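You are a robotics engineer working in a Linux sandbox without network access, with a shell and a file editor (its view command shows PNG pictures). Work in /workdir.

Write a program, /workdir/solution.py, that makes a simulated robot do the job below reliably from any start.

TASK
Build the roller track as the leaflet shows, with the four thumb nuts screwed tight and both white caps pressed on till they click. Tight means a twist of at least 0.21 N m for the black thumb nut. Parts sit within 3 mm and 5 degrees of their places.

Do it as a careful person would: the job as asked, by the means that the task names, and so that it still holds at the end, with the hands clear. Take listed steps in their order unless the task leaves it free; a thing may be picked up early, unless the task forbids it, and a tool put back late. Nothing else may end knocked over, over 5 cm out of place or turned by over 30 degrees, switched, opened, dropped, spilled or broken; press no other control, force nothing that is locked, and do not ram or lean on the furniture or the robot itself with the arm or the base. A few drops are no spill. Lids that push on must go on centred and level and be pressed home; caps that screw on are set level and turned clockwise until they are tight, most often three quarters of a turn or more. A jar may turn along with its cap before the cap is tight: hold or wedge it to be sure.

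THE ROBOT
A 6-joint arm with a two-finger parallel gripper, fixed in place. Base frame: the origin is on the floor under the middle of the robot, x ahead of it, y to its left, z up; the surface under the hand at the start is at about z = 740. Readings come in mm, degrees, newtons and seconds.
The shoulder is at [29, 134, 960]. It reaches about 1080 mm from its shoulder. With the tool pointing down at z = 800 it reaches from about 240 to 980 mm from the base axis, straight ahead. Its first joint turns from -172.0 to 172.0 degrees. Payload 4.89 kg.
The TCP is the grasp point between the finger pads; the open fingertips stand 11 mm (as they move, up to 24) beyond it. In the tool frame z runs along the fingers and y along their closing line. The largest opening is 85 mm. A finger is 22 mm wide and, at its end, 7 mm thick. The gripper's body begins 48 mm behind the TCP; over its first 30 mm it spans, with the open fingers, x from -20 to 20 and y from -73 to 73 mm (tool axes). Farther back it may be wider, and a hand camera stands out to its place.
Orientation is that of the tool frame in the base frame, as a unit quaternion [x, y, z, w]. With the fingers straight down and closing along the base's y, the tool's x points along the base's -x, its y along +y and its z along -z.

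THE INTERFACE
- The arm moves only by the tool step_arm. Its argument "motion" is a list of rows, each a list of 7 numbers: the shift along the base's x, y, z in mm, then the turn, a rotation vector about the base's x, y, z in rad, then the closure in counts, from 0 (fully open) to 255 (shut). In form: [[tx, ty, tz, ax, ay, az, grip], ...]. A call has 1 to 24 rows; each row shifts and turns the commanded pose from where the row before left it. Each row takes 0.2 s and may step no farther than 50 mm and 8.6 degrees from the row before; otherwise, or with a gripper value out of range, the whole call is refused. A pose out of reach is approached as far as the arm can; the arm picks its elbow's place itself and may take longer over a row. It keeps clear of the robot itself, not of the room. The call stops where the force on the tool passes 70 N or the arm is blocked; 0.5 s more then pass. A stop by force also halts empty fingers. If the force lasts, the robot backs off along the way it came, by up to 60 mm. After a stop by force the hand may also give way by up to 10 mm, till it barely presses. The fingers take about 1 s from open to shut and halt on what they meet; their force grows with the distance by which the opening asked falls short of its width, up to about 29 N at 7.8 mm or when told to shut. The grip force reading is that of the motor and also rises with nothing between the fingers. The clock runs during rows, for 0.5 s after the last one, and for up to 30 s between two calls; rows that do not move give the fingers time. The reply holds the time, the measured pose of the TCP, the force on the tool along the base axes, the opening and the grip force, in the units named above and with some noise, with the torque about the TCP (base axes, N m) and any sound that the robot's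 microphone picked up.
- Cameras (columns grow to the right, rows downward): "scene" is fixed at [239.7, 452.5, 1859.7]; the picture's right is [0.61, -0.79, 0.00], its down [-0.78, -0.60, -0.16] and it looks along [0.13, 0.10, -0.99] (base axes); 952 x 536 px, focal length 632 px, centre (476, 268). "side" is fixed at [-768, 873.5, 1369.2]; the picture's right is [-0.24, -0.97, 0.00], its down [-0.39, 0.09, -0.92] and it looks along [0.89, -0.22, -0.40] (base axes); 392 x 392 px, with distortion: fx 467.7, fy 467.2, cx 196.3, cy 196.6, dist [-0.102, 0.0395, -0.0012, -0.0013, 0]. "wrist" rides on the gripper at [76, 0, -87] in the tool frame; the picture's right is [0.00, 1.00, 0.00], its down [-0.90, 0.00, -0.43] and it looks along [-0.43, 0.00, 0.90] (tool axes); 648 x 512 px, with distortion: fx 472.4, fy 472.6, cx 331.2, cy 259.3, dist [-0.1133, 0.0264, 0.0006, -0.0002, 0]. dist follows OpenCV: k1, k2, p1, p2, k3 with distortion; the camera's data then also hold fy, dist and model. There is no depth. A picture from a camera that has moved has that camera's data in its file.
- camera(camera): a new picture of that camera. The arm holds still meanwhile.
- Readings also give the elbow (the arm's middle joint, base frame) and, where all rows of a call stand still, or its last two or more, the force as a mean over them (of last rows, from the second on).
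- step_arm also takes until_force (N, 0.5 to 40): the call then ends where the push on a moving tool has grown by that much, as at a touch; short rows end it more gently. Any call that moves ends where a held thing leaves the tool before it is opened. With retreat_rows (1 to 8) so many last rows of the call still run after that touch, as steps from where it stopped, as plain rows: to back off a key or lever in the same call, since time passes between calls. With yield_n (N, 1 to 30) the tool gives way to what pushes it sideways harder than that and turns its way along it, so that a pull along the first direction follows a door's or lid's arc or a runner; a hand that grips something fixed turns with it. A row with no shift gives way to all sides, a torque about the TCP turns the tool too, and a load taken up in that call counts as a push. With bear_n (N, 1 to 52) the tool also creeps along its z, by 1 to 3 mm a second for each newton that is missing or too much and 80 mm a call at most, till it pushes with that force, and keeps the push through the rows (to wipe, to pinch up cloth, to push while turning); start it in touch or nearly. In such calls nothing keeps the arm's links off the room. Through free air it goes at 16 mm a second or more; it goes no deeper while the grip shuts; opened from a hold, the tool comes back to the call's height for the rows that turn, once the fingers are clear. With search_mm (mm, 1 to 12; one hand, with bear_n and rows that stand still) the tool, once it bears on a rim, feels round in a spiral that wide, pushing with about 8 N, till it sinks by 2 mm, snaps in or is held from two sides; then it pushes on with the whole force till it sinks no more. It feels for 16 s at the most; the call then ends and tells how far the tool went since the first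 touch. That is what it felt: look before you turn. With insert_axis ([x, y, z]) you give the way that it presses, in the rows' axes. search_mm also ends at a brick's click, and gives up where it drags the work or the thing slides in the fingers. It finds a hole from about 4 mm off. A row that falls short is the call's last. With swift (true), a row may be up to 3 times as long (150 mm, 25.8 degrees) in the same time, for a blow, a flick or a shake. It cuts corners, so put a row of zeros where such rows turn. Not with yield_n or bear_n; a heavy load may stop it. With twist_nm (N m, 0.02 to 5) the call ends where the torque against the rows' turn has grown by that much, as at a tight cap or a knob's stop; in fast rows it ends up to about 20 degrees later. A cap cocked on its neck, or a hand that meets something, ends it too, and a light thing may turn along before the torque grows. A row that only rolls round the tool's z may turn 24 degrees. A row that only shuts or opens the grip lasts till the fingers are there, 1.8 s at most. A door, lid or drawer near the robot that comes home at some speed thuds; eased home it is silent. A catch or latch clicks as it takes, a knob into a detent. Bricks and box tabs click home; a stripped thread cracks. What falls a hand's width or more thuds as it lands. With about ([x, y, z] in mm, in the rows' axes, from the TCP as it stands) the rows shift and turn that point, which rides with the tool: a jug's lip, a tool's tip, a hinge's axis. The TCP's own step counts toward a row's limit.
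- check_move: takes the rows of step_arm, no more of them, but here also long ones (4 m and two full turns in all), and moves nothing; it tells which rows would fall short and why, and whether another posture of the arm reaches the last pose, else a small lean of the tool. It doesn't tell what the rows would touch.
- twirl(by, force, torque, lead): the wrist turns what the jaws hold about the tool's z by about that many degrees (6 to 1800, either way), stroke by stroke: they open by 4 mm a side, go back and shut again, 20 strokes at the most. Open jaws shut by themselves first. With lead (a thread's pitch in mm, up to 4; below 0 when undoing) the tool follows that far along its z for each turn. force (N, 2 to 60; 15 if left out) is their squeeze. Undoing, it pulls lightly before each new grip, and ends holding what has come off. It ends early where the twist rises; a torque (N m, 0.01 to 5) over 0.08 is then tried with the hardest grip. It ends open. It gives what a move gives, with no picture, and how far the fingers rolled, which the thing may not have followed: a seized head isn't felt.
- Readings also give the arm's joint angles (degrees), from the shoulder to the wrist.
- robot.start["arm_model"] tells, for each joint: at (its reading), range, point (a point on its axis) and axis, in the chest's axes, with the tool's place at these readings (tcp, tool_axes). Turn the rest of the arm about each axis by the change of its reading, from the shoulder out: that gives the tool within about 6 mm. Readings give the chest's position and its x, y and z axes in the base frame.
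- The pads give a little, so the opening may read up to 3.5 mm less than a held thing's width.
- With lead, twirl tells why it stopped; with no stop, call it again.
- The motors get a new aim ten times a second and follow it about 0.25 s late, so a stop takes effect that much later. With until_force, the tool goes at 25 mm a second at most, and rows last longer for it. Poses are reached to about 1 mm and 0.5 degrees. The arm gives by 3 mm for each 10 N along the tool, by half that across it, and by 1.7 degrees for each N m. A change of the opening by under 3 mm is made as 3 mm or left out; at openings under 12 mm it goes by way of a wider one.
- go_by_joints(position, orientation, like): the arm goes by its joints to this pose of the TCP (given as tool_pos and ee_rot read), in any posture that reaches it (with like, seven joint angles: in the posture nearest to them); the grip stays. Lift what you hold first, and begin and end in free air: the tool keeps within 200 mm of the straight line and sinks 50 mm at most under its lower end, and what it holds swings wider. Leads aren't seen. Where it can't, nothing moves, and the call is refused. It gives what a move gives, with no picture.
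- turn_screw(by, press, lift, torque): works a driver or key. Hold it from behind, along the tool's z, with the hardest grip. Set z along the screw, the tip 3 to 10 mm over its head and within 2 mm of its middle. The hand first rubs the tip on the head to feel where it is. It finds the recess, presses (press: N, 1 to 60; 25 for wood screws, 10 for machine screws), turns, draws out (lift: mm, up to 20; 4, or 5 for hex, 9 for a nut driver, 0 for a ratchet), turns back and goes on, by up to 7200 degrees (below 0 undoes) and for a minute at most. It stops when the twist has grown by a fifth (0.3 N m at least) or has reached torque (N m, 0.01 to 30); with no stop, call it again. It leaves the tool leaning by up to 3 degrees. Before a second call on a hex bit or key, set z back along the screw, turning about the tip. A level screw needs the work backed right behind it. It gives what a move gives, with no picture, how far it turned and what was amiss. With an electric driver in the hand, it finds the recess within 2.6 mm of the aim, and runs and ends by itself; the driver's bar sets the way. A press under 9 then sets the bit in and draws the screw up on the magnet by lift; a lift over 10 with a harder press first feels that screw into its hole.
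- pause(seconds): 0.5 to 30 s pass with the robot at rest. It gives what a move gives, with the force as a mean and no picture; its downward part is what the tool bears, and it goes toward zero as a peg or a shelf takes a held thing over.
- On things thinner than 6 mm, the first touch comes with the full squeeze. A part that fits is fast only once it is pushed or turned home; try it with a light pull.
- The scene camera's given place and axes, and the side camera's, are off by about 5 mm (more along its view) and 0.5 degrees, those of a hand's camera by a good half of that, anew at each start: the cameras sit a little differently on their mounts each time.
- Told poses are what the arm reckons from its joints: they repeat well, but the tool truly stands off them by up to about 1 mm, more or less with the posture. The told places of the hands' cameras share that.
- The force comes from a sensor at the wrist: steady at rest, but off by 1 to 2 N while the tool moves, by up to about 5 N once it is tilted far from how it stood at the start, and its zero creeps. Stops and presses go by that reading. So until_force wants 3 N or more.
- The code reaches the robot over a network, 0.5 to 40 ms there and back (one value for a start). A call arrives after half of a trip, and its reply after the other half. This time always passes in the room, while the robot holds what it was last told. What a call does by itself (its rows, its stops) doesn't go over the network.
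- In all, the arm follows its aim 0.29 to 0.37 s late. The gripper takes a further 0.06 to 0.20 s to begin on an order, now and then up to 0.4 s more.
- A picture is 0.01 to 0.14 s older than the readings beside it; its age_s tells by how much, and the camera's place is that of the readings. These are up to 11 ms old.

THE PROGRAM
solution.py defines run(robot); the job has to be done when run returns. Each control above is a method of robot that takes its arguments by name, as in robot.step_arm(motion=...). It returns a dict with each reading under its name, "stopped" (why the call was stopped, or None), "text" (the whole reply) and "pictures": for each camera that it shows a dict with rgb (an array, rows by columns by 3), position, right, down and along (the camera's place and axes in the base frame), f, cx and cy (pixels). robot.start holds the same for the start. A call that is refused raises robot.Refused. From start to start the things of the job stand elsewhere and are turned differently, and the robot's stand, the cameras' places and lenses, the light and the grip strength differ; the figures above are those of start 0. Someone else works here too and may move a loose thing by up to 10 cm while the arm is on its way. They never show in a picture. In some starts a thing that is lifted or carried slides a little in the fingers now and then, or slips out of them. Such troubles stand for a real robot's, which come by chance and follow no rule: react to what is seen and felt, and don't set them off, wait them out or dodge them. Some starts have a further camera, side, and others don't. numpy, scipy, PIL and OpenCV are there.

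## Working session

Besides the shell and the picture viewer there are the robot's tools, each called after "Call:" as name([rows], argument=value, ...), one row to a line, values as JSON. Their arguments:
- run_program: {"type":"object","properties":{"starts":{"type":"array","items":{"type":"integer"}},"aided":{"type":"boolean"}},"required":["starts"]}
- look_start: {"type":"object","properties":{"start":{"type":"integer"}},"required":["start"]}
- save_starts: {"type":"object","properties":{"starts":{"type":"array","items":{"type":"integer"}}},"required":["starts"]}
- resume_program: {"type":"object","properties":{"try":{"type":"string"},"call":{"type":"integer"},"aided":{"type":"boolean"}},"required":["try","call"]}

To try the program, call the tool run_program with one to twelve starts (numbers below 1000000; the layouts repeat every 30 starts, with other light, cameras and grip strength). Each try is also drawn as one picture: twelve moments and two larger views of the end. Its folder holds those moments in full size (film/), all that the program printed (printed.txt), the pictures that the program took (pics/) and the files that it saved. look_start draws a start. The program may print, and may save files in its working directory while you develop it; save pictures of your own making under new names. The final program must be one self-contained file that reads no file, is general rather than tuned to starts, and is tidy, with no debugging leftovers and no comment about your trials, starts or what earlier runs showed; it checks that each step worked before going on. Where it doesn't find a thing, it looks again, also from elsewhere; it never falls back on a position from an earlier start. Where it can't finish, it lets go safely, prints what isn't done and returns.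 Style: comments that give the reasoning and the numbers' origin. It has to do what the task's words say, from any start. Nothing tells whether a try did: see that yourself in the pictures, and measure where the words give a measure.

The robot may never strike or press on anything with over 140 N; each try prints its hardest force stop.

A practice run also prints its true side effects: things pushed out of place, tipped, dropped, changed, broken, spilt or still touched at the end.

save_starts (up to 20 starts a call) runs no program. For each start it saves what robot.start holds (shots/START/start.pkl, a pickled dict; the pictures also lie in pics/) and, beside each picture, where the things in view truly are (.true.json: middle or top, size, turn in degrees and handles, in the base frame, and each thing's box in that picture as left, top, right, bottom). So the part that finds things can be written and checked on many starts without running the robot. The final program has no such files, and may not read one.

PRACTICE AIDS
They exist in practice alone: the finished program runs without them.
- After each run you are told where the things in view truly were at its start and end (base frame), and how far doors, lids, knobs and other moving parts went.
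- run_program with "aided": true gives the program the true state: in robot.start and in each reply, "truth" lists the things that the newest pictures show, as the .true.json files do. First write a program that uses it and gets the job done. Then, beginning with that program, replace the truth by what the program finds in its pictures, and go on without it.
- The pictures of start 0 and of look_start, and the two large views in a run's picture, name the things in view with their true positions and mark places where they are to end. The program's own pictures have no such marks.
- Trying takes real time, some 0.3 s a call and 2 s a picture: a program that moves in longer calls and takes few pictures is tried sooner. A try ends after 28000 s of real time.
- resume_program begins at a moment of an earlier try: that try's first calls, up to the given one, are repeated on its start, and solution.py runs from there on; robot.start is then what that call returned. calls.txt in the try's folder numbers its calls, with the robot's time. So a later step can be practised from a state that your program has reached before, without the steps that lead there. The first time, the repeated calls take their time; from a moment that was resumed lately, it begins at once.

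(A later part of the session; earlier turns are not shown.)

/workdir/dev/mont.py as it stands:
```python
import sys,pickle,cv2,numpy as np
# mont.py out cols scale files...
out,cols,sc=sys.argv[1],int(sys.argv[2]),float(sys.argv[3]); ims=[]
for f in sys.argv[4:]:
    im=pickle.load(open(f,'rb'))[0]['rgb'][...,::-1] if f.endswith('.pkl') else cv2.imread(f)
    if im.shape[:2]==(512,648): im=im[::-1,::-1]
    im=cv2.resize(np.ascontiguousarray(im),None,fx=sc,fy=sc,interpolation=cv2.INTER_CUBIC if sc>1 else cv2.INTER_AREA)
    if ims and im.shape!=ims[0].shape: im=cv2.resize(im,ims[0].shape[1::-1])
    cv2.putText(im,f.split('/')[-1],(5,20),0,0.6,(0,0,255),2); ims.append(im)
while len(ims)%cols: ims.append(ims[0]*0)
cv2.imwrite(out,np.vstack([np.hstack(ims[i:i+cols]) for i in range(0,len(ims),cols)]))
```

```bash
cd /workdir; ./L 27 | awk '/STEP 15/{f=1} f' | cut -c1-260 | head -60
```

```text
##### STEP 15 far cap
> inspect cap
   #700 t1664/1794 9  at [  56.8 -255.9   88.7] F [ 0.8 -1.4 -0.3] T [ 0.13  0.06 -0.01] op 85.3/0 
   #702 t1666/1796 10  at [  78.8 -263.4   88.8] F [ 0.2 -1.3  0.1] T [ 0.16  0.01 -0.02] op 85.3/0 
   #704 t1669/1798 10  at [ 100.5 -255.2   89. ] F [ 0.4 -1.4 -0. ] T [ 0.2   0.06 -0.02] op 85.3/0 
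  fit[inspect] cap 0.91 [  78.07 -233.77  -17.34] [88.52 -5.3   4.56] 
    TRUE-est (own axes) [110.    0.7 -52.8] {'yaw': 58.0, 'tilt': 0, 'foot_top_z': [752.0, 769.0]}
< inspect [7.7s] True [  78.07 -233.77  -17.34] [ 67.89 -68.54  69.5 ]
> inspect cap
   #706 t1675/1803 18  at [ 162.4 -197.7   94.7] F [ 0.4 -1.3  0.1] T [ 0.2   0.03 -0.01] op 85.3/0 
   #708 t1678/1805 10  at [ 181.5 -212.5   94.7] F [ 0.7 -1.3 -0.2] T [0.16 0.09 0.  ] op 85.3/0 
   #710 t1680/1807 10  at [ 205.  -206.6   94.9] F [ 0.3 -1.2 -0.2] T [0.17 0.03 0.  ] op 85.3/0 
  fit[inspect] cap 0.83 [ 188.04 -181.36   -4.49] [ 0.12  0.02 36.46] 
    TRUE-est (own axes) [-0.4 -0.2 -1.3] {'yaw': 58.0, 'tilt': 0, 'foot_top_z': [752.0, 769.0]}
< inspect [9.0s] True [ 188.04 -181.36   -4.49] [ 0.12  0.02 36.46]
> plan cap  30 3 
< plan [3.4s] tool [ 188.06 -181.39   14.48] tilt 0 roll -3 pitch 0 grasp [ 0.    0.   18.97] margin 16
> take cap   16
   #712 t1688/1816 12  at [ 188.6 -182.    59.3] F [ 0.4 -1.4  0. ] T [ 0.21  0.05 -0.01] op 85.3/0 
  fit[take] cap 0.91 [ 187.96 -181.21   -4.45] [ 0.17 -0.07 66.46] d=[0.1  0.13 0.03] [ 0.   -0.07  0.  ]
    TRUE-est (own axes) [-0.6 -0.1 -1.4] {'yaw': 58.0, 'tilt': 0, 'foot_top_z': [752.0, 769.0]}
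   #714 t1690/1818 2  at [ 188.5 -182.    59.3] F [ 0.4 -1.3  0.1] T [ 0.18  0.06 -0.01] op 32.1/0 
   #715 t1692/1819 7 {'until_force': 6} at [ 188.  -181.7   35.1] F [ 0.4 -1.1  0.4] T [0.17 0.06 0.  ] op 32.1/0 
   #716 t1694/1820 4 {'until_force': 6} at [ 188.2 -181.4   22.6] F [ 0.2 -1.2  0.4] T [0.17 0.04 0.01] op 32.1/0 
   #717 t1695/1820 3 {'until_force': 6} at [ 188.4 -180.9   14.2] F [ 0.8 -1.1  0.5] T [ 0.16  0.14 -0.01] op 32.1/0 
   #718 t1697/1821 2  at [ 188.4 -180.9   14.2] F [ 0.7 -1.1  0.2] T [ 0.16  0.12 -0.01] op 15.9/38 
   #719 t1701/1824 5 {'until_force': 8} at [ 187.8 -181.8  100.6] F [ 0.4 -1.1 -0.3] T [0.14 0.07 0.  ] op 15.9/38 
> bring  30
   #720 t1703/1826 9  at [139.5  28.3 103.6] F [ 0.5 -0.7 -0. ] T [ 0.22  0.15 -0.01] op 15.9/38 
  fit[check_hold] cap 0.83 [139.18  27.43  86.07] [ 0.92 -1.27 74.64] d=[-0.59  0.21  0.9 ] [ 0.   -1.38 -0.  ]
    TRUE-est (own axes) [-0.3 -0.3 -1. ] {'yaw': 67.0, 'tilt': 0, 'foot_top_z': [842.0, 859.0]}
   #722 t1704/1828 3 {'until_force': 5} at [140.4  29.   92.9] F [ 0.3 -1.6  0.1] T [0.23 0.04 0.01] op 15.9/38 
   #723 t1705/1829 2 {'until_force': 5} at [140.7  28.5  85.3] F [ 0.6 -1.3  0.1] T [0.18 0.1  0.01] op 15.9/38 
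   #724 t1711/1840 3 {'bear_n': 10, 'search_mm': 3} at [140.3  28.5  74.4] F [ 0.6 -3.7  7.2] T [ 0.25  0.16 -0.03] op 15.9/38 the tool went since the first touch: [-0.2, 0.1, -0.9] | heard: snap | stopped in row 3: it sank and bears again, or is held from two
> let_go cap
   #725 t1712/1841 2  at [140.3  28.5  74.3] F [ 0.5 -1.2  0.3] T [ 0.16  0.06 -0.01] op 22.7/0 
   #726 t1714/1842 3 {'until_force': 8} at [140.5  28.6  99. ] F [ 0.3 -0.8  0.1] T [ 0.13  0.06 -0.01] op 22.7/0 
> click cap 
> press  30
   #727 t1716/1842 5  at [140.5  28.5  95.7] F [ 0.5 -1.3 -0.1] T [0.13 0.05 0.01] op 22.7/0 
   #728 t1717/1843 2  at [140.5  28.5  95.7] F [ 0.4 -1.4 -0.2] T [0.15 0.08 0.01] op 0.0/31 
   #729 t1719/1844 5 {'until_force': 4} at [139.6  27.8  87.5] F [ 0.8 -1.5  1.3] T [0.22 0.11 0.  ] op 0.0/28 stopped in row 5: FORCE
   #730 t1720/1846 3 {'bear_n': 30} at [139.7  28.   87.1] F [-0.4 -5.6 19.6] T [0.05 0.13 0.  ] op 0.0/28 
   #731 t1721/1848 1 {'until_force': 8} at [139.7  28.3  87.3] F [ 0.4 -2.8  9.5] T [ 0.15  0.09 -0.01] op 0.0/28 
< press [6.4s] -0.1010764564340434
> follow_plate
   #732 t1722/1849 2  at [139.8  28.3  87.3] F [ 0.4 -2.7  9.6] T [0.16 0.08 0.  ] op 0.0/28 
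! follow_plate: the arm fell short: out of reach
!!! far cap: the arm fell short: out of reach
> recover
   #733 t1723/1851 2  at [139.7  28.6  87.3] F [ 0.4 -2.5  9.5] T [0.16 0.1  0.01] op 0.0/28 
   #734 t1724/1852 1 {'until_force': 8} at [139.6  28.7  87.4] F [ 0.2 -2.5  7.8] T [0.15 0.08 0.01] op 0.0/28 
> follow_plate
   #735 t1725/1854 2  at [139.7  28.7  87.4] F [ 0.3 -2.4  7.7] T [0.18 0.06 0.  ] op 0.0/27 
! follow_plate: the arm fell short: out of reach
! recover: the arm fell short: out of reach
!!! far cap: the arm fell short: out of reach
> recover
   #736 t1726/1856 2  at [139.7  28.8  87.4] F [ 0.4 -2.2  7.7] T [0.17 0.07 0.  ] op 0.0/28 
   #737 t1726/1857 1 {'until_force': 8} at [139.7  28.8  87.4] F [ 0.4 -2.3  5.8] T [0.18 0.1  0.01] op 0.0/28 /workdir/runs/022_start27
```

```bash
cd /workdir; ./L 6 | awk '/STEP 0/{f=1} f' | cut -c1-230 | head -130
```

```text
##### STEP 0 far rail
> inspect rail
   #31 t73/90 15  at [-151.7 -106.2  144.1] F [-0.1  0.   0.1] T [ 0.01 -0.06  0.01] op 85.2/0 
   #33 t75/92 7  at [-206.7  -23.4  156.3] F [ 1.  -2.   0.6] T [0.22 0.12 0.09] op 85.2/0 
   #35 t81/95 24  at [-293.9  -98.5  134.8] F [ 0.8 -1.1  0. ] T [0.15 0.12 0.03] op 85.2/0 
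   #36 t82/96 1  at [-293.9  -98.5  134.8] F [ 0.8 -1.1 -0. ] T [0.12 0.11 0.03] op 85.2/0 
  fit[inspect] rail 0.86 [-220.01  -55.39   -1.48] [-0.21 -0.36 89.97] 
    TRUE-est (own axes) [-0.8  0.6 -0. ] {'yaw': -135.0, 'tilt': 0, 'foot_top_z': [752.0, 776.0]}
  fit[inspect] rail 0.86 [-220.01  -55.39   -1.48] [-0.21 -0.36 89.97] 
    TRUE-est (own axes) [-0.8  0.6 -0. ] {'yaw': -135.0, 'tilt': 0, 'foot_top_z': [752.0, 776.0]}
< inspect [31.2s] True [-220.01  -55.39   -1.48] [-0.21 -0.36 89.97]
> plan rail  15 3 
< plan [0.5s] tool [-220.12  -55.42   15.94] tilt 0 roll 12 pitch 0 grasp [ 0.    0.   17.43] margin 16
> take rail   16
   #38 t92/112 13  at [-221.5  -55.5   60.8] F [ 0.4 -0.9  0.1] T [ 0.11  0.05 -0.01] op 85.2/0 
  fit[take] rail 0.96 [-219.88  -55.78   -1.3 ] [ 0.11 -0.21 89.96] d=[-0.39 -0.13  0.18] [ 0.29 -0.1  -0.01]
    TRUE-est (own axes) [-0.4  0.7 -0.2] {'yaw': -135.0, 'tilt': 0, 'foot_top_z': [752.0, 776.0]}
   #40 t94/114 2  at [-221.3  -55.5   61.1] F [ 0.5 -0.5 -0.1] T [ 0.01  0.13 -0.01] op 33.6/0 
   #41 t96/115 7 {'until_force': 6} at [-220.3  -54.8   37.3] F [-0.1 -0.1  0.3] T [-0.01 -0.02  0.  ] op 33.6/0 
   #42 t97/116 4 {'until_force': 6} at [-220.   -55.8   23.9] F [ 0.1 -0.6 -0.2] T [0.07 0.01 0.  ] op 33.6/0 
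   #43 t98/116 2 {'until_force': 6} at [-220.1  -56.    15.7] F [ 0.3 -0.1  0.3] T [0.   0.04 0.02] op 33.6/0 
   #44 t100/118 2  at [-220.1  -54.8   16.2] F [ 0.2 -0.1  0.4] T [0.11 0.08 0.  ] op 18.0/36 
   #45 t104/121 5 {'until_force': 8} at [-219.9  -55.5  102.7] F [ 0.1 -0.3 -1.8] T [ 0.02  0.01 -0.03] op 18.0/36 
> bring  15
   #46 t109/124 19  at [-0.  80.8 92.5] F [-0.6 -0.1 -1.9] T [-0.   -0.08 -0.03] op 18.0/36 
  fit[check_hold] rail 0.89 [ 0.6  84.26 74.97] [ -1.07 -16.23 179.  ] d=[-0.02 -0.04 -0.22] [-0.    0.56  0.06]
    TRUE-est (own axes) [-0.2 -0.4  0.2] {'yaw': -45.0, 'tilt': 10, 'foot_top_z': [827.0, 855.0]}
   #48 t110/125 2 {'until_force': 5} at [-1.1 79.7 86.5] F [ 0.3 -0.7 -1.9] T [0.08 0.06 0.  ] op 18.0/36 
   #49 t111/126 2 {'until_force': 5} at [-0.9 79.6 81.2] F [ 0.4 -0.1 -1.7] T [0.01 0.06 0.01] op 18.0/36 
> peck 
   #50 t112/127 2  at [-1.  79.8 82.3] F [ 0.1 -0.8 -1.9] T [0.12 0.02 0.01] op 18.0/36 
   #51 t115/130 10 {'until_force': 3.5} at [-0.8 79.6 68.7] F [ 0.1 -0.3 -1.3] T [ 0.08  0.04 -0.02] op 18.0/36 
> let_go rail 10
   #52 t116/131 2  at [-0.8 79.6 68.7] F [ 0.2 -0.4 -0.3] T [0.04 0.02 0.03] op 28.4/0 
   #53 t118/131 3 {'until_force': 8} at [-0.5 75.6 93.3] F [ 0.7 -0.3 -1.2] T [0.04 0.11 0.02] op 28.4/0 
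> settle rail 
> occupant rail 
   #54 t119/132 2  at [-0.7 75.6 99.5] F [ 0.2 -1.2 -1. ] T [ 0.16  0.04 -0.03] op 28.4/0 
   #55 t120/133 2  at [-0.8 75.7 99.5] F [ 0.3 -0.7 -1. ] T [ 0.13  0.06 -0.02] op 85.2/0 
   #56 t124/134 16  at [ 50.   17.8 158.1] F [ 0.  -0.3 -0.4] T [ 0.04 -0.01 -0.01] op 85.2/0 
   #58 t130/137 24  at [-44.5  59.3 169.3] F [ 0.4  0.4 -1.6] T [0.06 0.06 0.03] op 85.2/0 
   #59 t131/138 3  at [-48.7  61.8 170.3] F [ 0.1  0.2 -1.4] T [0.07 0.03 0.02] op 85.2/0 
   #61 t136/142 24  at [  0.1  75.  167.6] F [-0.6  0.3 -1.3] T [ 0.04 -0.04 -0.01] op 85.2/0 
   #62 t142/144 24  at [ 46.9  87.3 165.1] F [-0.7  0.7 -1. ] T [-0.07 -0.08 -0.02] op 85.2/0 
  fit[occupant] rail 0.91 [-0.81 84.65 11.71] [ -0.08  -1.24 179.93] 
    TRUE-est (own axes) [0.6 0.8 0.8] {'yaw': -45.0, 'tilt': 0, 'foot_top_z': [766.0, 790.0]}
  fit[occupant] rail 0.91 [-0.81 84.65 11.71] [ -0.08  -1.24 179.93] 
    TRUE-est (own axes) [0.6 0.8 0.8] {'yaw': -45.0, 'tilt': 0, 'foot_top_z': [766.0, 790.0]}
< occupant [17.6s] [-0.81 84.65 11.71] [ -0.08  -1.24 179.93]
> follow_plate
   #64 t151/152 24  at [  -0.6 -106.9  191. ] F [ 0.4 -0.1  0.2] T [0.01 0.04 0.  ] op 85.2/0 
   #65 t152/153 2  at [  -0.6 -106.6  191.3] F [ 0.5  0.1 -0.2] T [ 0.01  0.11 -0.01] op 85.2/0 
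  fit[glance] base plate 0.95 [-0.49  4.26  0.  ] [-0.   -0.   -0.02] d=[-0.02  1.9   0.  ] [-0.   -0.   -0.95]
< follow_plate [5.2s] [-0.09  1.9   0.  ] [-0.   -0.   -0.95]
=== checkpoint 0 after call 66
##### STEP 1 near rail
> inspect rail
   #67 t156/156 15  at [-207.5 -106.5  144.3] F [ 0.   0.1 -0.3] T [-0.02  0.04 -0.02] op 85.2/0 
   #69 t158/157 7  at [-257.   -32.6  155.2] F [ 1.4 -1.9  0.4] T [0.29 0.19 0.1 ] op 85.2/0 
   #71 t164/160 24  at [-346.7  -97.7  135.4] F [ 0.8 -0.9 -0.4] T [0.12 0.09 0.  ] op 85.2/0 
   #72 t164/161 1  at [-346.6  -97.6  135.5] F [ 0.6 -0.6 -0.3] T [0.12 0.06 0.  ] op 85.2/0 
  fit[inspect] rail 0.92 [-275.02  -55.18   -1.31] [  0.11   0.06 -90.01] 
    TRUE-est (own axes) [ 1.  -0.7 -0.2] {'yaw': 45.0, 'tilt': 0, 'foot_top_z': [752.0, 776.0]}
  fit[inspect] rail 0.92 [-275.02  -55.18   -1.31] [  0.11   0.06 -90.01] 
    TRUE-est (own axes) [ 1.  -0.7 -0.2] {'yaw': 45.0, 'tilt': 0, 'foot_top_z': [752.0, 776.0]}
< inspect [15.5s] True [-275.02  -55.18   -1.31] [  0.11   0.06 -90.01]
> plan rail  15 3 
< plan [0.2s] tool [-275.03  -55.21   16.12] tilt 0 roll 16 pitch 0 grasp [ 0.    0.   17.43] margin 16
> take rail   16
   #74 t174/173 13  at [-274.6  -55.8   61.1] F [ 0.5 -0.1  0. ] T [0.01 0.06 0.01] op 85.2/0 
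  fit[take] rail 0.96 [-275.21  -55.62   -1.3 ] [  0.22   0.12 -90.03] d=[ 0.44 -0.19  0.01] [ 0.03  0.11 -0.02]
    TRUE-est (own axes) [ 0.6 -0.6 -0.2] {'yaw': 45.0, 'tilt': 0, 'foot_top_z': [752.0, 776.0]}
   #76 t176/175 2  at [-274.7  -55.8   61.2] F [ 0.4 -0.2  0.1] T [0.04 0.02 0.02] op 33.6/0 
   #77 t178/175 7 {'until_force': 6} at [-274.8  -55.2   36. ] F [-0.4 -0.3  0.8] T [ 0.04 -0.08  0.  ] op 33.6/0 
   #78 t179/176 3 {'until_force': 6} at [-275.1  -55.3   24.6] F [ 0.7 -0.4  0.5] T [0.06 0.1  0.01] op 33.6/0 
   #79 t180/176 3 {'until_force': 6} at [-275.1  -55.3   16.2] F [-0.1 -0.5 -0.1] T [ 0.08 -0.01 -0.03] op 33.6/0 
   #80 t182/178 2  at [-275.   -55.3   16.2] F [-0.1 -0.7  0.5] T [ 0.42  0.01 -0.03] op 18.0/36 
   #81 t186/180 5 {'until_force': 8} at [-275.1  -54.8  102.8] F [ 0.2 -0.2 -2.2] T [ 0.03  0.04 -0.01] op 18.0/36 
> bring  15
   #82 t190/183 19  at [ -1.8 -82.5  92.9] F [ 0.6 -0.  -1.2] T [0.01 0.07 0.01] op 18.0/36 
  fit[check_hold] rail 0.86 [ -1.72 -81.96  75.23] [ 0.22 -0.15 -1.27] d=[ 0.05 -0.17 -0.31] [ 0.01 -0.16 -0.09]
    TRUE-est (own axes) [ 1.1 -0.6 -0.1] {'yaw': 134.0, 'tilt': 0, 'foot_top_z': [828.0, 853.0]}
   #84 t192/185 2 {'until_force': 5} at [ -0.6 -82.8  87.1] F [ 0.3  0.1 -1.3] T [-0.04  0.05  0.  ] op 18.0/36 
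   #85 t193/186 2 {'until_force': 5} at [ -1.7 -83.2  81.7] F [ 0.4 -0.4 -1.2] T [0.04 0.06 0.  ] op 18.0/35 
   #86 t200/197 3 {'bear_n': 10, 'search_mm': 4} at [  0.8 -82.9  66.6] F [ 1.2 -0.6  5.6] T [-0.06  0.04  0.  ] op 18.0/36 the tool went since the first touch: [1.6, -1.4, -9.4] | stopped in row 3: it sank and bears again, or is 
   #87 t209/210 3 {'bear_n': 10, 'search_mm': 4} at [ -0.6 -86.3  30.1] F [-0.7 -0.5  4.6] T [ 0.    0.34 -0.08] op 18.0/36 the tool went since the first touch: [-3.1, -1.4, -36.6] | stopped in row 3: it sank and bears again, or i
> let_go rail 10
   #88 t210/211 2  at [ -0.8 -86.3  30. ] F [ 0.6 -0.2  0.5] T [-0.04  0.08 -0.01] op 28.4/0 
   #89 t212/212 3 {'until_force': 8} at [ -0.7 -85.5  54.6] F [ 0.4 -0.4  0.1] T [ 0.06  0.05 -0.01] op 28.4/0 
> settle rail 
> occupant rail 
   #90 t213/213 2  at [ -0.6 -85.3  95.9] F [ 0.5 -0.6 -0.5] T [ 0.06  0.04 -0.02] op 28.4/0 
   #91 t215/214 2  at [ -0.6 -85.3  95.8] F [ 0.3 -0.5 -0.6] T [ 0.07 -0.03 -0.02] op 85.2/0 
   #92 t218/215 16  at [ -51.2 -148.8  156.6] F [ 0.5 -0.5 -0.7] T [0.03 0.07 0.  ] op 85.2/0 
   #94 t220/217 7  at [ 51.5 -89.7 172. ] F [-0.  -0.2  1.4] T [ 0.    0.01 -0.02] op 85.2/0 
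   #96 t226/220 24  at [ 42.7 -19.6 151.6] F [0.1 0.2 0. ] T [-0.04 -0.01  0.01] op 85.2/0 
   #97 t227/221 2  at [ 42.7 -19.6 151.6] F [0.1 0.3 0. ] T [-0.1   0.03  0.  ] op 85.2/0 
  fit[occupant] rail 0.88 [  0.18 -85.32  12.63] [ 0.19 -0.05 -0.2 ] 
    TRUE-est (own axes) [-0.2 -0.6 -0.2] {'yaw': 135.0, 'tilt': 0, 'foot_top_z': [766.0, 790.0]}
  fit[occupant] rail 0.88 [  0.18 -85.32  12.63] [ 0.19 -0.05 -0.2 ] 
    TRUE-est (own axes) [-0.2 -0.6 -0.2] {'yaw': 135.0, 'tilt': 0, 'foot_top_z': [766.0, 790.0]}
< occupant [13.7s] None
! settle: the rail is not down in its place
!!! near rail: the rail is not down in its place
> recover
   #99 t232/228 2  at [ 42.7 -19.6 151.6] F [0.  0.3 0.1] T [-0.05 -0.02 -0.01] op 85.2/0 
   #100 t233/228 1 {'until_force': 8} at [ 42.9 -19.8 152.8] F [ 0.1  0.4 -0.3] T [-0.08  0.01  0.  ] op 85.2/0 
> follow_plate
   #101 t238/230 24  at [  -2.2 -104.5  189.4] F [ 0.6 -0.  -0.2] T [-0.01  0.07  0.01] op 85.2/0 
   #102 t239/231 2  at [  -2.1 -104.4  189.3] F [ 0.4 -0.1 -0.3] T [-0.01  0.01  0.  ] op 85.2/0 
  fit[glance] base plate 0.94 [-0.1   4.21  0.  ] [-0.   -0.   -0.02] d=[ 0.39 -0.06 -0.  ] [-0. -0.  0.]
< follow_plate [3.5s] [0.3  1.84 0.  ] [-0.   -0.   -0.95]
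> occupant rail 
   #104 t241/232 5  at [ -51.1 -149.8  157.8] F [ 0.3 -0.2 -0.6] T [-0.02  0.01 -0.01] op 85.2/0 
   #106 t243/234 7  at [ 51.8 -89.2 171.8] F [ 0.  -0.5  1.6] T [-0.06 -0.03  0.01] op 85.2/0 
   #108 t248/236 24  at [ 43.4 -19.3 153.6] F [ 0.1 -0.4  0.1] T [ 0.05 -0.02  0.01] op 85.2/0 
   #109 t249/236 2  at [ 43.5 -19.4 153.1] F [0.2 0.2 0.3] T [-0.01  0.04  0.  ] op 85.2/0 
  fit[occupant] rail 0.88 [  0.18 -85.3   12.36] [ 0.34 -0.04 -0.19] 
    TRUE-est (own axes) [-0.2 -0.6  0.1] {'yaw': 135.0, 'tilt': 0, 'foot_top_z': [766.0, 790.0]}
  fit[occupant] rail 0.88 [  0.18 -85.3   12.36] [ 0.34 -0.04 -0.19] 
    TRUE-est (own axes) [-0.2 -0.6  0.1] {'yaw': 135.0, 'tilt': 0, 'foot_top_z': [766.0, 790.0]}
< occupant [10.3s] None
   #111 t259/245 24  at [ 304.7 -168.3  291.8] F [-0.  -0.4  0.5] T [ 0.01 -0.    0.  ] op 85.2/0 
   #113 t261/247 7  at [ 161.2 -171.8  291.3] F [-0.1 -0.3  0.9] T [0.07 0.01 0.  ] op 85.2/0 
   #115 t263/249 7  at [  10.4 -171.4  291.3] F [ 0.1 -0.2  0.4] T [0.08 0.05 0.  ] op 85.2/0 
   #117 t265/251 8  at [-142.9 -168.4  291.6] F [ 0.2 -0.4  0.6] T [ 0.13  0.19 -0.03] op 85.2/0 
   #119 t267/252 7  at [-277.6 -180.1  284.1] F [ 0.  -0.4  0.7] T [0.11 0.13 0.  ] op 85.2/0 
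   #121 t269/254 7  at [-404.1 -190.   275.9] F [ 0.3 -0.6  0.2] T [ 0.06  0.13 -0.01] op 85.2/0 
> survey 
< survey [18.7s] /workdir/runs/022_start6
```

```bash
cd /workdir; for s in 3 6 9 27; do ./L $s 2>/dev/null| grep "fit\[glance" | cut -c1-120 | head -12; echo; done; ls runs/022_start6/fits | head; python dev/mont.py /tmp/m.png 2 1.6 $(ls runs/022_start6/fits/*glance* | head -2) $(ls runs/022_start3/fits/*glance* | sed -n '1p;16p')
```

```text
  fit[glance] base plate 0.95 [0.07 3.88 0.  ] [-0.   -0.    0.02] d=[0.07 3.88 0.  ] [-0.   -0.    0.02]
  fit[glance] base plate 0.95 [-0.26  4.17  0.  ] [-0.   -0.   -0.02] d=[-0.33  0.3   0.  ] [-0.   -0.   -0.03]
  fit[glance] base plate 0.92 [-0.18  3.77  0.  ] [-0.   -0.   -0.03] d=[ 0.09 -0.4   0.  ] [-0.    0.   -0.01]
  fit[glance] base plate 0.94 [-0.34  4.04  0.  ] [-0.   -0.   -0.03] d=[-0.16  0.27 -0.  ] [ 0.    0.   -0.01]
  fit[glance] base plate 0.93 [-0.11  3.78  0.  ] [-0.   -0.   -0.01] d=[ 0.23 -0.25 -0.  ] [-0.   -0.    0.02]
  fit[glance] base plate 0.92 [-0.15  3.9   0.  ] [-0.   -0.   -0.06] d=[-0.04  0.12  0.  ] [ 0.    0.   -0.05]
  fit[glance] base plate 0.92 [-0.13  3.72  0.  ] [-0.   -0.   -0.02] d=[ 0.01 -0.18  0.  ] [-0.   -0.    0.04]
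  fit[glance] base plate 0.94 [-0.35  4.15  0.  ] [-0.   -0.   -0.04] d=[-0.22  0.43  0.  ] [-0.   -0.   -0.02]
  fit[glance] base plate 0.90 [-0.27  3.72  0.  ] [-0.   -0.   -0.03] d=[ 0.08 -0.43 -0.  ] [-0.   -0.    0.01]
  fit[glance] base plate 0.94 [-0.09  4.05  0.  ] [-0.   -0.   -0.06] d=[0.18 0.33 0.  ] [-0.    0.   -0.03]
  fit[glance] base plate 0.91 [-0.27  3.98  0.  ] [-0.   -0.   -0.02] d=[-0.18 -0.07 -0.  ] [-0.   -0.    0.03]
  fit[glance] base plate 0.90 [-0.23  3.63  0.  ] [-0.   -0.   -0.04] d=[ 0.04 -0.36 -0.  ] [-0.   -0.   -0.01]

  fit[glance] base plate 0.75 [-0.44  2.36  0.  ] [-0.   -0.    0.93] d=[-0.44  2.36  0.  ] [-0.   -0.    0.93]
  fit[glance] base plate 0.95 [-0.49  4.26  0.  ] [-0.   -0.   -0.02] d=[-0.02  1.9   0.  ] [-0.   -0.   -0.95]
  fit[glance] base plate 0.94 [-0.1   4.21  0.  ] [-0.   -0.   -0.02] d=[ 0.39 -0.06 -0.  ] [-0. -0.  0.]
  fit[glance] base plate 0.93 [-0.24  3.94  0.  ] [-0. -0. -0.] d=[-0.14 -0.26  0.  ] [-0.   -0.    0.02]
  fit[glance] base plate 0.93 [-0.4   4.28  0.  ] [-0.   -0.   -0.03] d=[-0.17  0.34  0.  ] [-0.   -0.   -0.03]
  fit[glance] base plate 0.93 [-0.56  4.19  0.  ] [-0.   -0.   -0.01] d=[-0.16 -0.1   0.  ] [-0.   -0.    0.02]
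  fit[glance] base plate 0.94 [-0.66  4.15  0.  ] [-0. -0.  0.] d=[-0.09 -0.03  0.  ] [-0.   -0.    0.01]
  fit[glance] base plate 0.93 [-0.51  4.21  0.  ] [-0.   -0.   -0.02] d=[0.14 0.06 0.  ] [-0.   -0.   -0.02]
  fit[glance] base plate 0.93 [-0.49  4.63  0.  ] [-0.   -0.    0.01] d=[0.02 0.42 0.  ] [-0.   -0.    0.03]

  fit[glance] base plate 0.73 [-0.47  2.29 -0.  ] [-0.   -0.    0.92] d=[-0.47  2.29 -0.  ] [-0.   -0.    0.92]
  fit[glance] base plate 0.95 [-0.13  4.21  0.  ] [-0.   -0.   -0.04] d=[0.37 1.91 0.  ] [-0.   -0.   -0.96]
  fit[glance] base plate 0.95 [-0.6   4.43  0.  ] [-0.   -0.   -0.02] d=[-0.47  0.22 -0.  ] [-0.   -0.    0.02]
  fit[glance] base plate 0.95 [-0.24  4.    0.  ] [-0.   -0.   -0.04] d=[ 0.36 -0.43  0.  ] [-0.   -0.   -0.02]
  fit[glance] base plate 0.95 [0.05 4.27 0.  ] [-0.   -0.   -0.02] d=[0.29 0.27 0.  ] [-0.   -0.    0.02]
  fit[glance] base plate 0.94 [-0.09  4.03  0.  ] [-0.   -0.   -0.05] d=[-0.14 -0.24 -0.  ] [-0.   -0.   -0.03]
  fit[glance] base plate 0.95 [-0.24  4.26  0.  ] [-0. -0.  0.] d=[-0.15  0.23 -0.  ] [-0.   -0.    0.05]
  fit[glance] base plate 0.95 [-0.21  4.    0.  ] [-0.   -0.   -0.01] d=[ 0.03 -0.25  0.  ] [-0.   -0.   -0.01]

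  fit[glance] base plate 0.96 [-0.16  4.04 -0.  ] [-0.   -0.    0.02] d=[-0.16  4.04 -0.  ] [-0.   -0.    0.02]
  fit[glance] base plate 0.96 [-0.21  4.31 -0.  ] [-0.   -0.    0.01] d=[-0.05  0.27 -0.  ] [-0. -0. -0.]
  fit[glance] base plate 0.90 [-0.53  4.34 -0.  ] [-0.   -0.   -0.01] d=[-0.32  0.03 -0.  ] [-0.   -0.   -0.02]
  fit[glance] base plate 0.92 [-0.31  4.25 -0.  ] [-0.   -0.    0.01] d=[ 0.22 -0.09 -0.  ] [ 0.   -0.    0.01]
  fit[glance] base plate 0.93 [-0.32  4.27 -0.  ] [-0.   -0.    0.01] d=[-0.01  0.02 -0.  ] [-0.   -0.    0.01]
  fit[glance] base plate 0.92 [-0.06  4.21 -0.  ] [-0. -0. -0.] d=[ 0.26 -0.06  0.  ] [-0.    0.   -0.01]
  fit[glance] base plate 0.93 [-0.02  4.2  -0.  ] [-0.   -0.    0.01] d=[ 0.04 -0.01 -0.  ] [-0.   -0.    0.01]
  fit[glance] base plate 0.94 [-0.47  3.99 -0.  ] [-0. -0. -0.] d=[-0.45 -0.21 -0.  ] [-0.   -0.   -0.01]
  fit[glance] base plate 0.93 [-0.24  4.3  -0.  ] [-0.   -0.   -0.01] d=[ 0.23  0.31 -0.  ] [-0. -0. -0.]
  fit[glance] base plate 0.94 [-0.24  4.19 -0.  ] [-0.   -0.    0.01] d=[ 0.   -0.11  0.  ] [-0.   -0.    0.02]
  fit[glance] base plate 0.92 [-0.31  4.18 -0.  ] [-0.   -0.   -0.01] d=[-0.07 -0.01 -0.  ] [-0.   -0.   -0.03]
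  fit[glance] base plate 0.94 [-0.29  4.49 -0.  ] [-0.   -0.   -0.02] d=[0.02 0.31 0.  ] [-0.    0.   -0.01]

0030_glance.jpg
0037_inspect.jpg
0039_take.jpg
0047_check_hold.jpg
0063_occupant.jpg
0066_glance.jpg
0073_inspect.jpg
0075_take.jpg
0083_check_hold.jpg
0098_occupant.jpg
```

View /tmp/m.png

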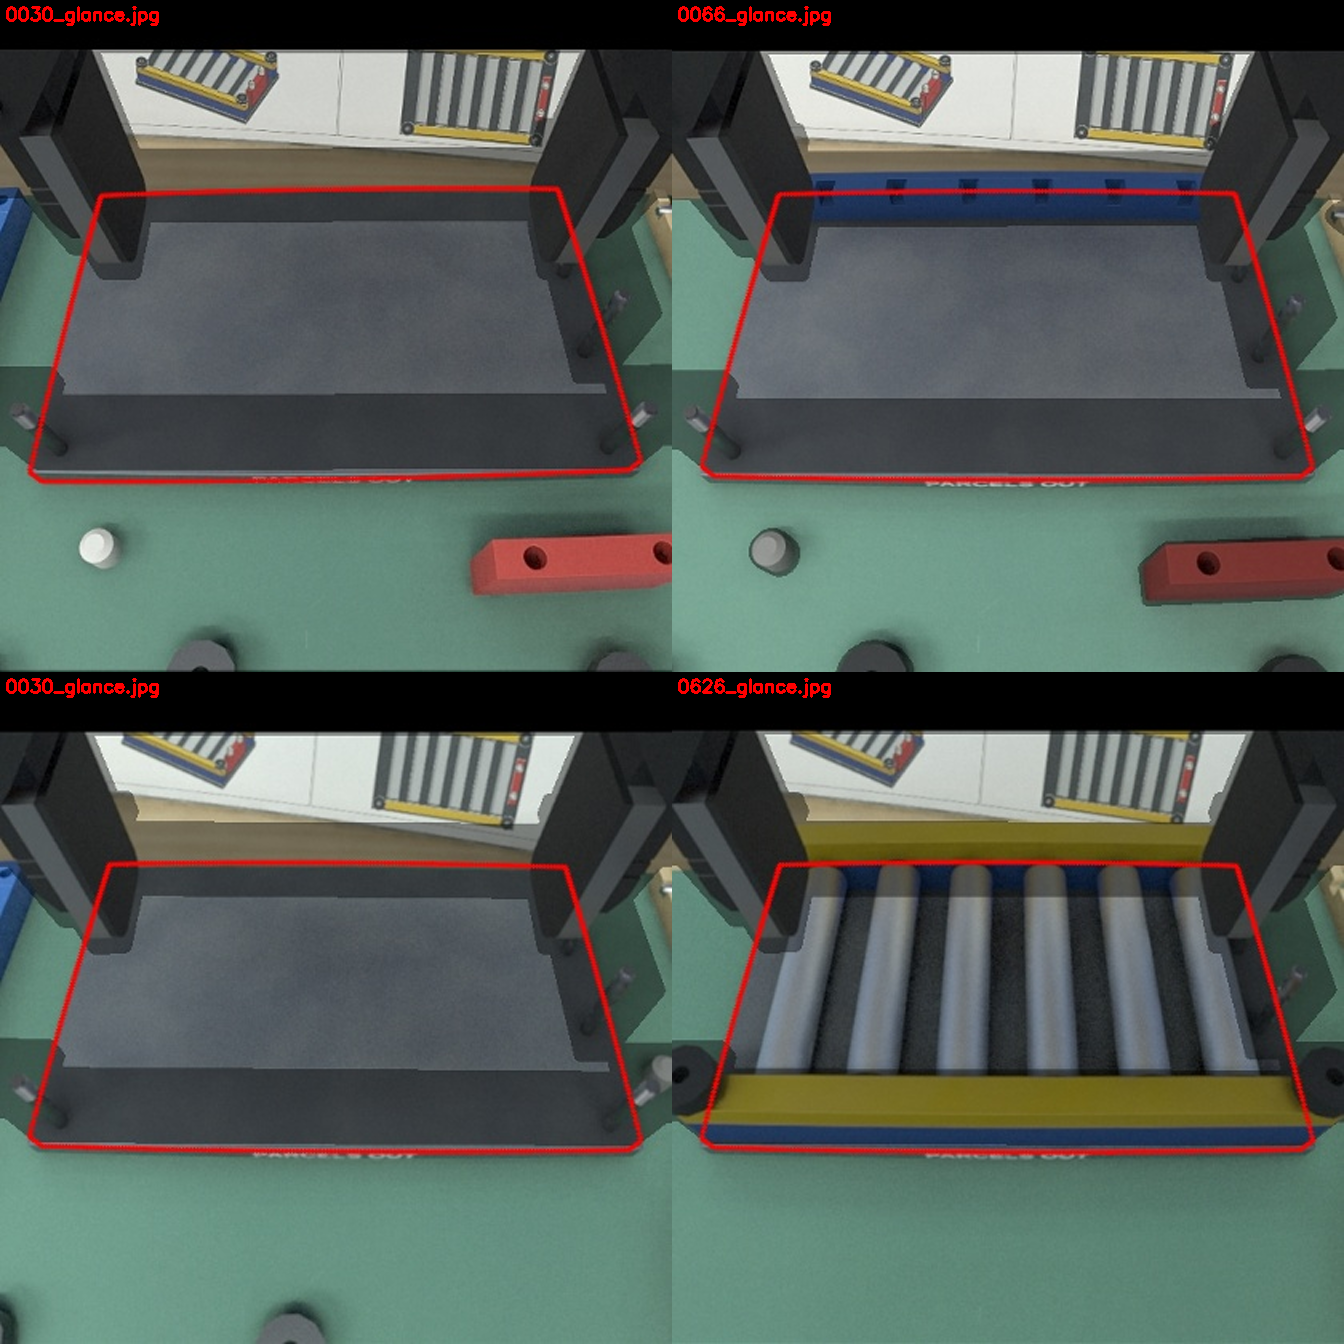

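```bash
cd /workdir; ./L 3 | awk '/STEP 3 /{f=1} /STEP 4 /{f=0} f' | cut -c1-200 | grep -v "^   #.* [0-9]*  at.*op 85" | head -60; ./L 3 | grep -B3 -A2 "can't be brought" | cut -c1-200 | head -20
```

```text
##### STEP 3 roller 2
> inspect roller
  fit[inspect] roller 0.65 [ 304.69 -136.78   -0.37] [ 0.    0.01 -0.02] 
    TRUE-est (own axes) [-0.5  0.3  1.3] {'yaw': 45.0, 'tilt': 9, 'foot_top_z': [752.0, 780.0]}
< inspect [4.8s] True [ 304.69 -136.78   -0.37] [ 0.    0.01 -0.02]
> plan roller  35 3 
< plan [0.9s] tool [ 304.69 -136.78   15.77] tilt 0 roll 56 pitch 0 grasp [ 0.    0.   16.14] margin 16
> take roller   16
  fit[take] roller 0.56 [ 304.91 -137.16    0.99] [0.   1.18 0.02] d=[ 0.22 -0.38  1.36] [0.   1.17 0.05]
    TRUE-est (own axes) [-0.7  0.7 -0. ] {'yaw': 45.0, 'tilt': 9, 'foot_top_z': [752.0, 780.0]}
   #133 t302/301 2  at [ 305.2 -137.4   61.4] F [ 0.   0.2 -0.1] T [-0.01 -0.03  0.01] op 41.6/0 
   #134 t304/301 7 {'until_force': 6} at [ 305.1 -136.5   36.1] F [-0.1 -0.3  0.5] T [ 0.05 -0.02  0.01] op 41.6/0 
   #135 t306/302 4 {'until_force': 6} at [ 305.3 -136.4   23.9] F [-0.3 -0.4 -0.1] T [ 0.07 -0.03  0.  ] op 41.6/0 
   #136 t307/303 3 {'until_force': 6} at [ 304.9 -136.4   15.3] F [-0.1 -0.1 -0.2] T [ 0.02 -0.02  0.01] op 41.6/0 
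   #137 t308/305 2  at [ 304.9 -136.9   15.3] F [ 0.1 -0.5  0.1] T [-0.03  0.1   0.04] op 24.4/44 
   #138 t312/308 5 {'until_force': 8} at [ 304.5 -136.8  101.4] F [-0.1 -0.3 -1.4] T [ 0.04 -0.01 -0.01] op 24.4/44 
> bring  35
   #139 t316/311 14  at [-68.3   0.4  66.9] F [-0.1 -0.1 -1.4] T [0.03 0.   0.01] op 24.4/44 
  fit[check_hold] roller 0.47 [-68.18   0.72  53.1 ] [ 0.35 -0.15 90.07] d=[ 0.5  -0.07  1.68] [ 0.   -0.4   0.15]
    TRUE-est (own axes) [0.2 1.1 1.6] {'yaw': 135.0, 'tilt': 9, 'foot_top_z': [803.0, 832.0]}
   #141 t317/313 2 {'until_force': 4} at [-67.1   0.6  60.1] F [-0.2 -0.1 -1. ] T [ 0.01 -0.01  0.02] op 24.4/44 
   #142 t318/314 3 {'until_force': 4} at [-68.3   0.8  51.7] F [-0.2  0.4 -1.1] T [-0.05 -0.04  0.02] op 24.4/44 
   #143 t320/315 7 {'until_force': 4} at [-68.4   0.9  42.3] F [-0.2 -0.4 -1.4] T [ 0.07 -0.06 -0.02] op 24.4/44 stopped in row 5: FORCE
   #144 t326/326 3 {'bear_n': 6, 'search_mm': 4} at [-66.1   1.   31.3] F [ 0.2 -1.   3.8] T [ 0.06  0.   -0.01] op 24.4/44 the tool went since the first touch: [1.7, -1.1, -0.1] | stopped in row 3: i
> let_go roller
   #145 t327/327 2  at [-66.2   1.1  31.3] F [-0.4 -0.2  0.1] T [ 0.01  0.01 -0.02] op 31.6/0 
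   #146 t329/328 3 {'until_force': 8} at [-66.4   0.9  56. ] F [ 0.3  0.  -0.2] T [ 0.01  0.04 -0.02] op 31.6/0 
> settle roller 
> occupant roller 
   #147 t330/328 2  at [-66.3   1.3  95.7] F [-0.4 -0.4 -0.2] T [ 0.06 -0.06  0.  ] op 31.6/0 
  fit[occupant] roller 0.45 [-66.1    1.45  16.9 ] [ 0.09 -0.09 89.89] 
    TRUE-est (own axes) [-0.4  1.1  0.1] {'yaw': 135.0, 'tilt': 9, 'foot_top_z': [768.0, 796.0]}
  fit[occupant] roller 0.45 [-66.1    1.45  16.9 ] [ 0.09 -0.09 89.89] 
    TRUE-est (own axes) [-0.4  1.1  0.1] {'yaw': 135.0, 'tilt': 9, 'foot_top_z': [768.0, 796.0]}
< occupant [5.5s] None
! settle: the roller is not down in its place
!!! roller 2: the roller is not down in its place
> recover
   #154 t340/335 1 {'until_force': 8} at [-74.1  30.3 112.3] F [-0.7 -0.7  0.1] T [ 0.13 -0.09  0.03] op 85.2/0 
> follow_plate
  fit[glance] base plate 0.93 [-0.11  3.78  0.  ] [-0.   -0.   -0.01] d=[ 0.23 -0.25 -0.  ] [-0.   -0.    0.02]
< follow_plate [2.2s] [-0.18 -0.09 -0.  ] [-0.   -0.   -0.03]
> occupant roller 
  fit[occupant] roller 0.52 [-66.78   0.61  15.16] [ 0.31 -0.31 89.72] 
    TRUE-est (own axes) [0.5 0.4 1.8] {'yaw': 135.0, 'tilt': 9, 'foot_top_z': [768.0, 796.0]}
  fit[occupant] roller 0.52 [-66.78   0.61  15.16] [ 0.31 -0.31 89.72] 
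    TRUE-est (own axes) [0.5 0.4 1.8] {'yaw': 135.0, 'tilt': 9, 'foot_top_z': [768.0, 796.0]}
< occupant [4.2s] [-66.78   0.61  15.16] [ 0.31 -0.31 89.72]
> settle roller 
> occupant roller 
  fit[occupant] roller 0.51 [-66.84   0.74  15.61] [ 0.26 -0.26 89.85] 
    TRUE-est (own axes) [0.3 0.4 1.4] {'yaw': 135.0, 'tilt': 9, 'foot_top_z': [768.0, 796.0]}
  fit[occupant] roller 0.51 [-66.84   0.74  15.61] [ 0.26 -0.26 89.85] 
    TRUE-est (own axes) [0.3 0.4 1.4] {'yaw': 135.0, 'tilt': 9, 'foot_top_z': [768.0, 796.0]}
< occupant [3.9s] [-66.84   0.74  15.61] [ 0.26 -0.26 89.85]
> follow_plate
  fit[glance] base plate 0.92 [-0.15  3.9   0.  ] [-0.   -0.   -0.06] d=[-0.04  0.12  0.  ] [ 0.    0.   -0.05]
< follow_plate [2.9s] [-0.22  0.03  0.  ] [-0.   -0.   -0.08]
=== checkpoint 3 after call 166
   #639 t1470/1685 2  at [ 136.6 -256.5    1.8] F [ 0.8  0.7 -1.2] T [0.08 0.07 0.04] op 29.2/44 
   #640 t1475/1689 5 {'until_force': 8} at [ 135.8 -256.7   99.9] F [ 0.8  1.1 -1.7] T [0.11 0.04 0.  ] op 29.2/44 
> bring  30
! bring: the thumb nut can't be brought to its place as it is held
! restage: the thumb nut can't be brought to its place as it is held
!!! thumb nut 4: the thumb nut can't be brought to its place as it is held
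> recover
   #641 t1476/1690 2  at [ 135.9 -256.7   99.9] F [ 0.9  0.9 -1.8] T [0.11 0.04 0.01] op 29.2/44 /workdir/runs/022_start3
/workdir/runs/022_start3
```

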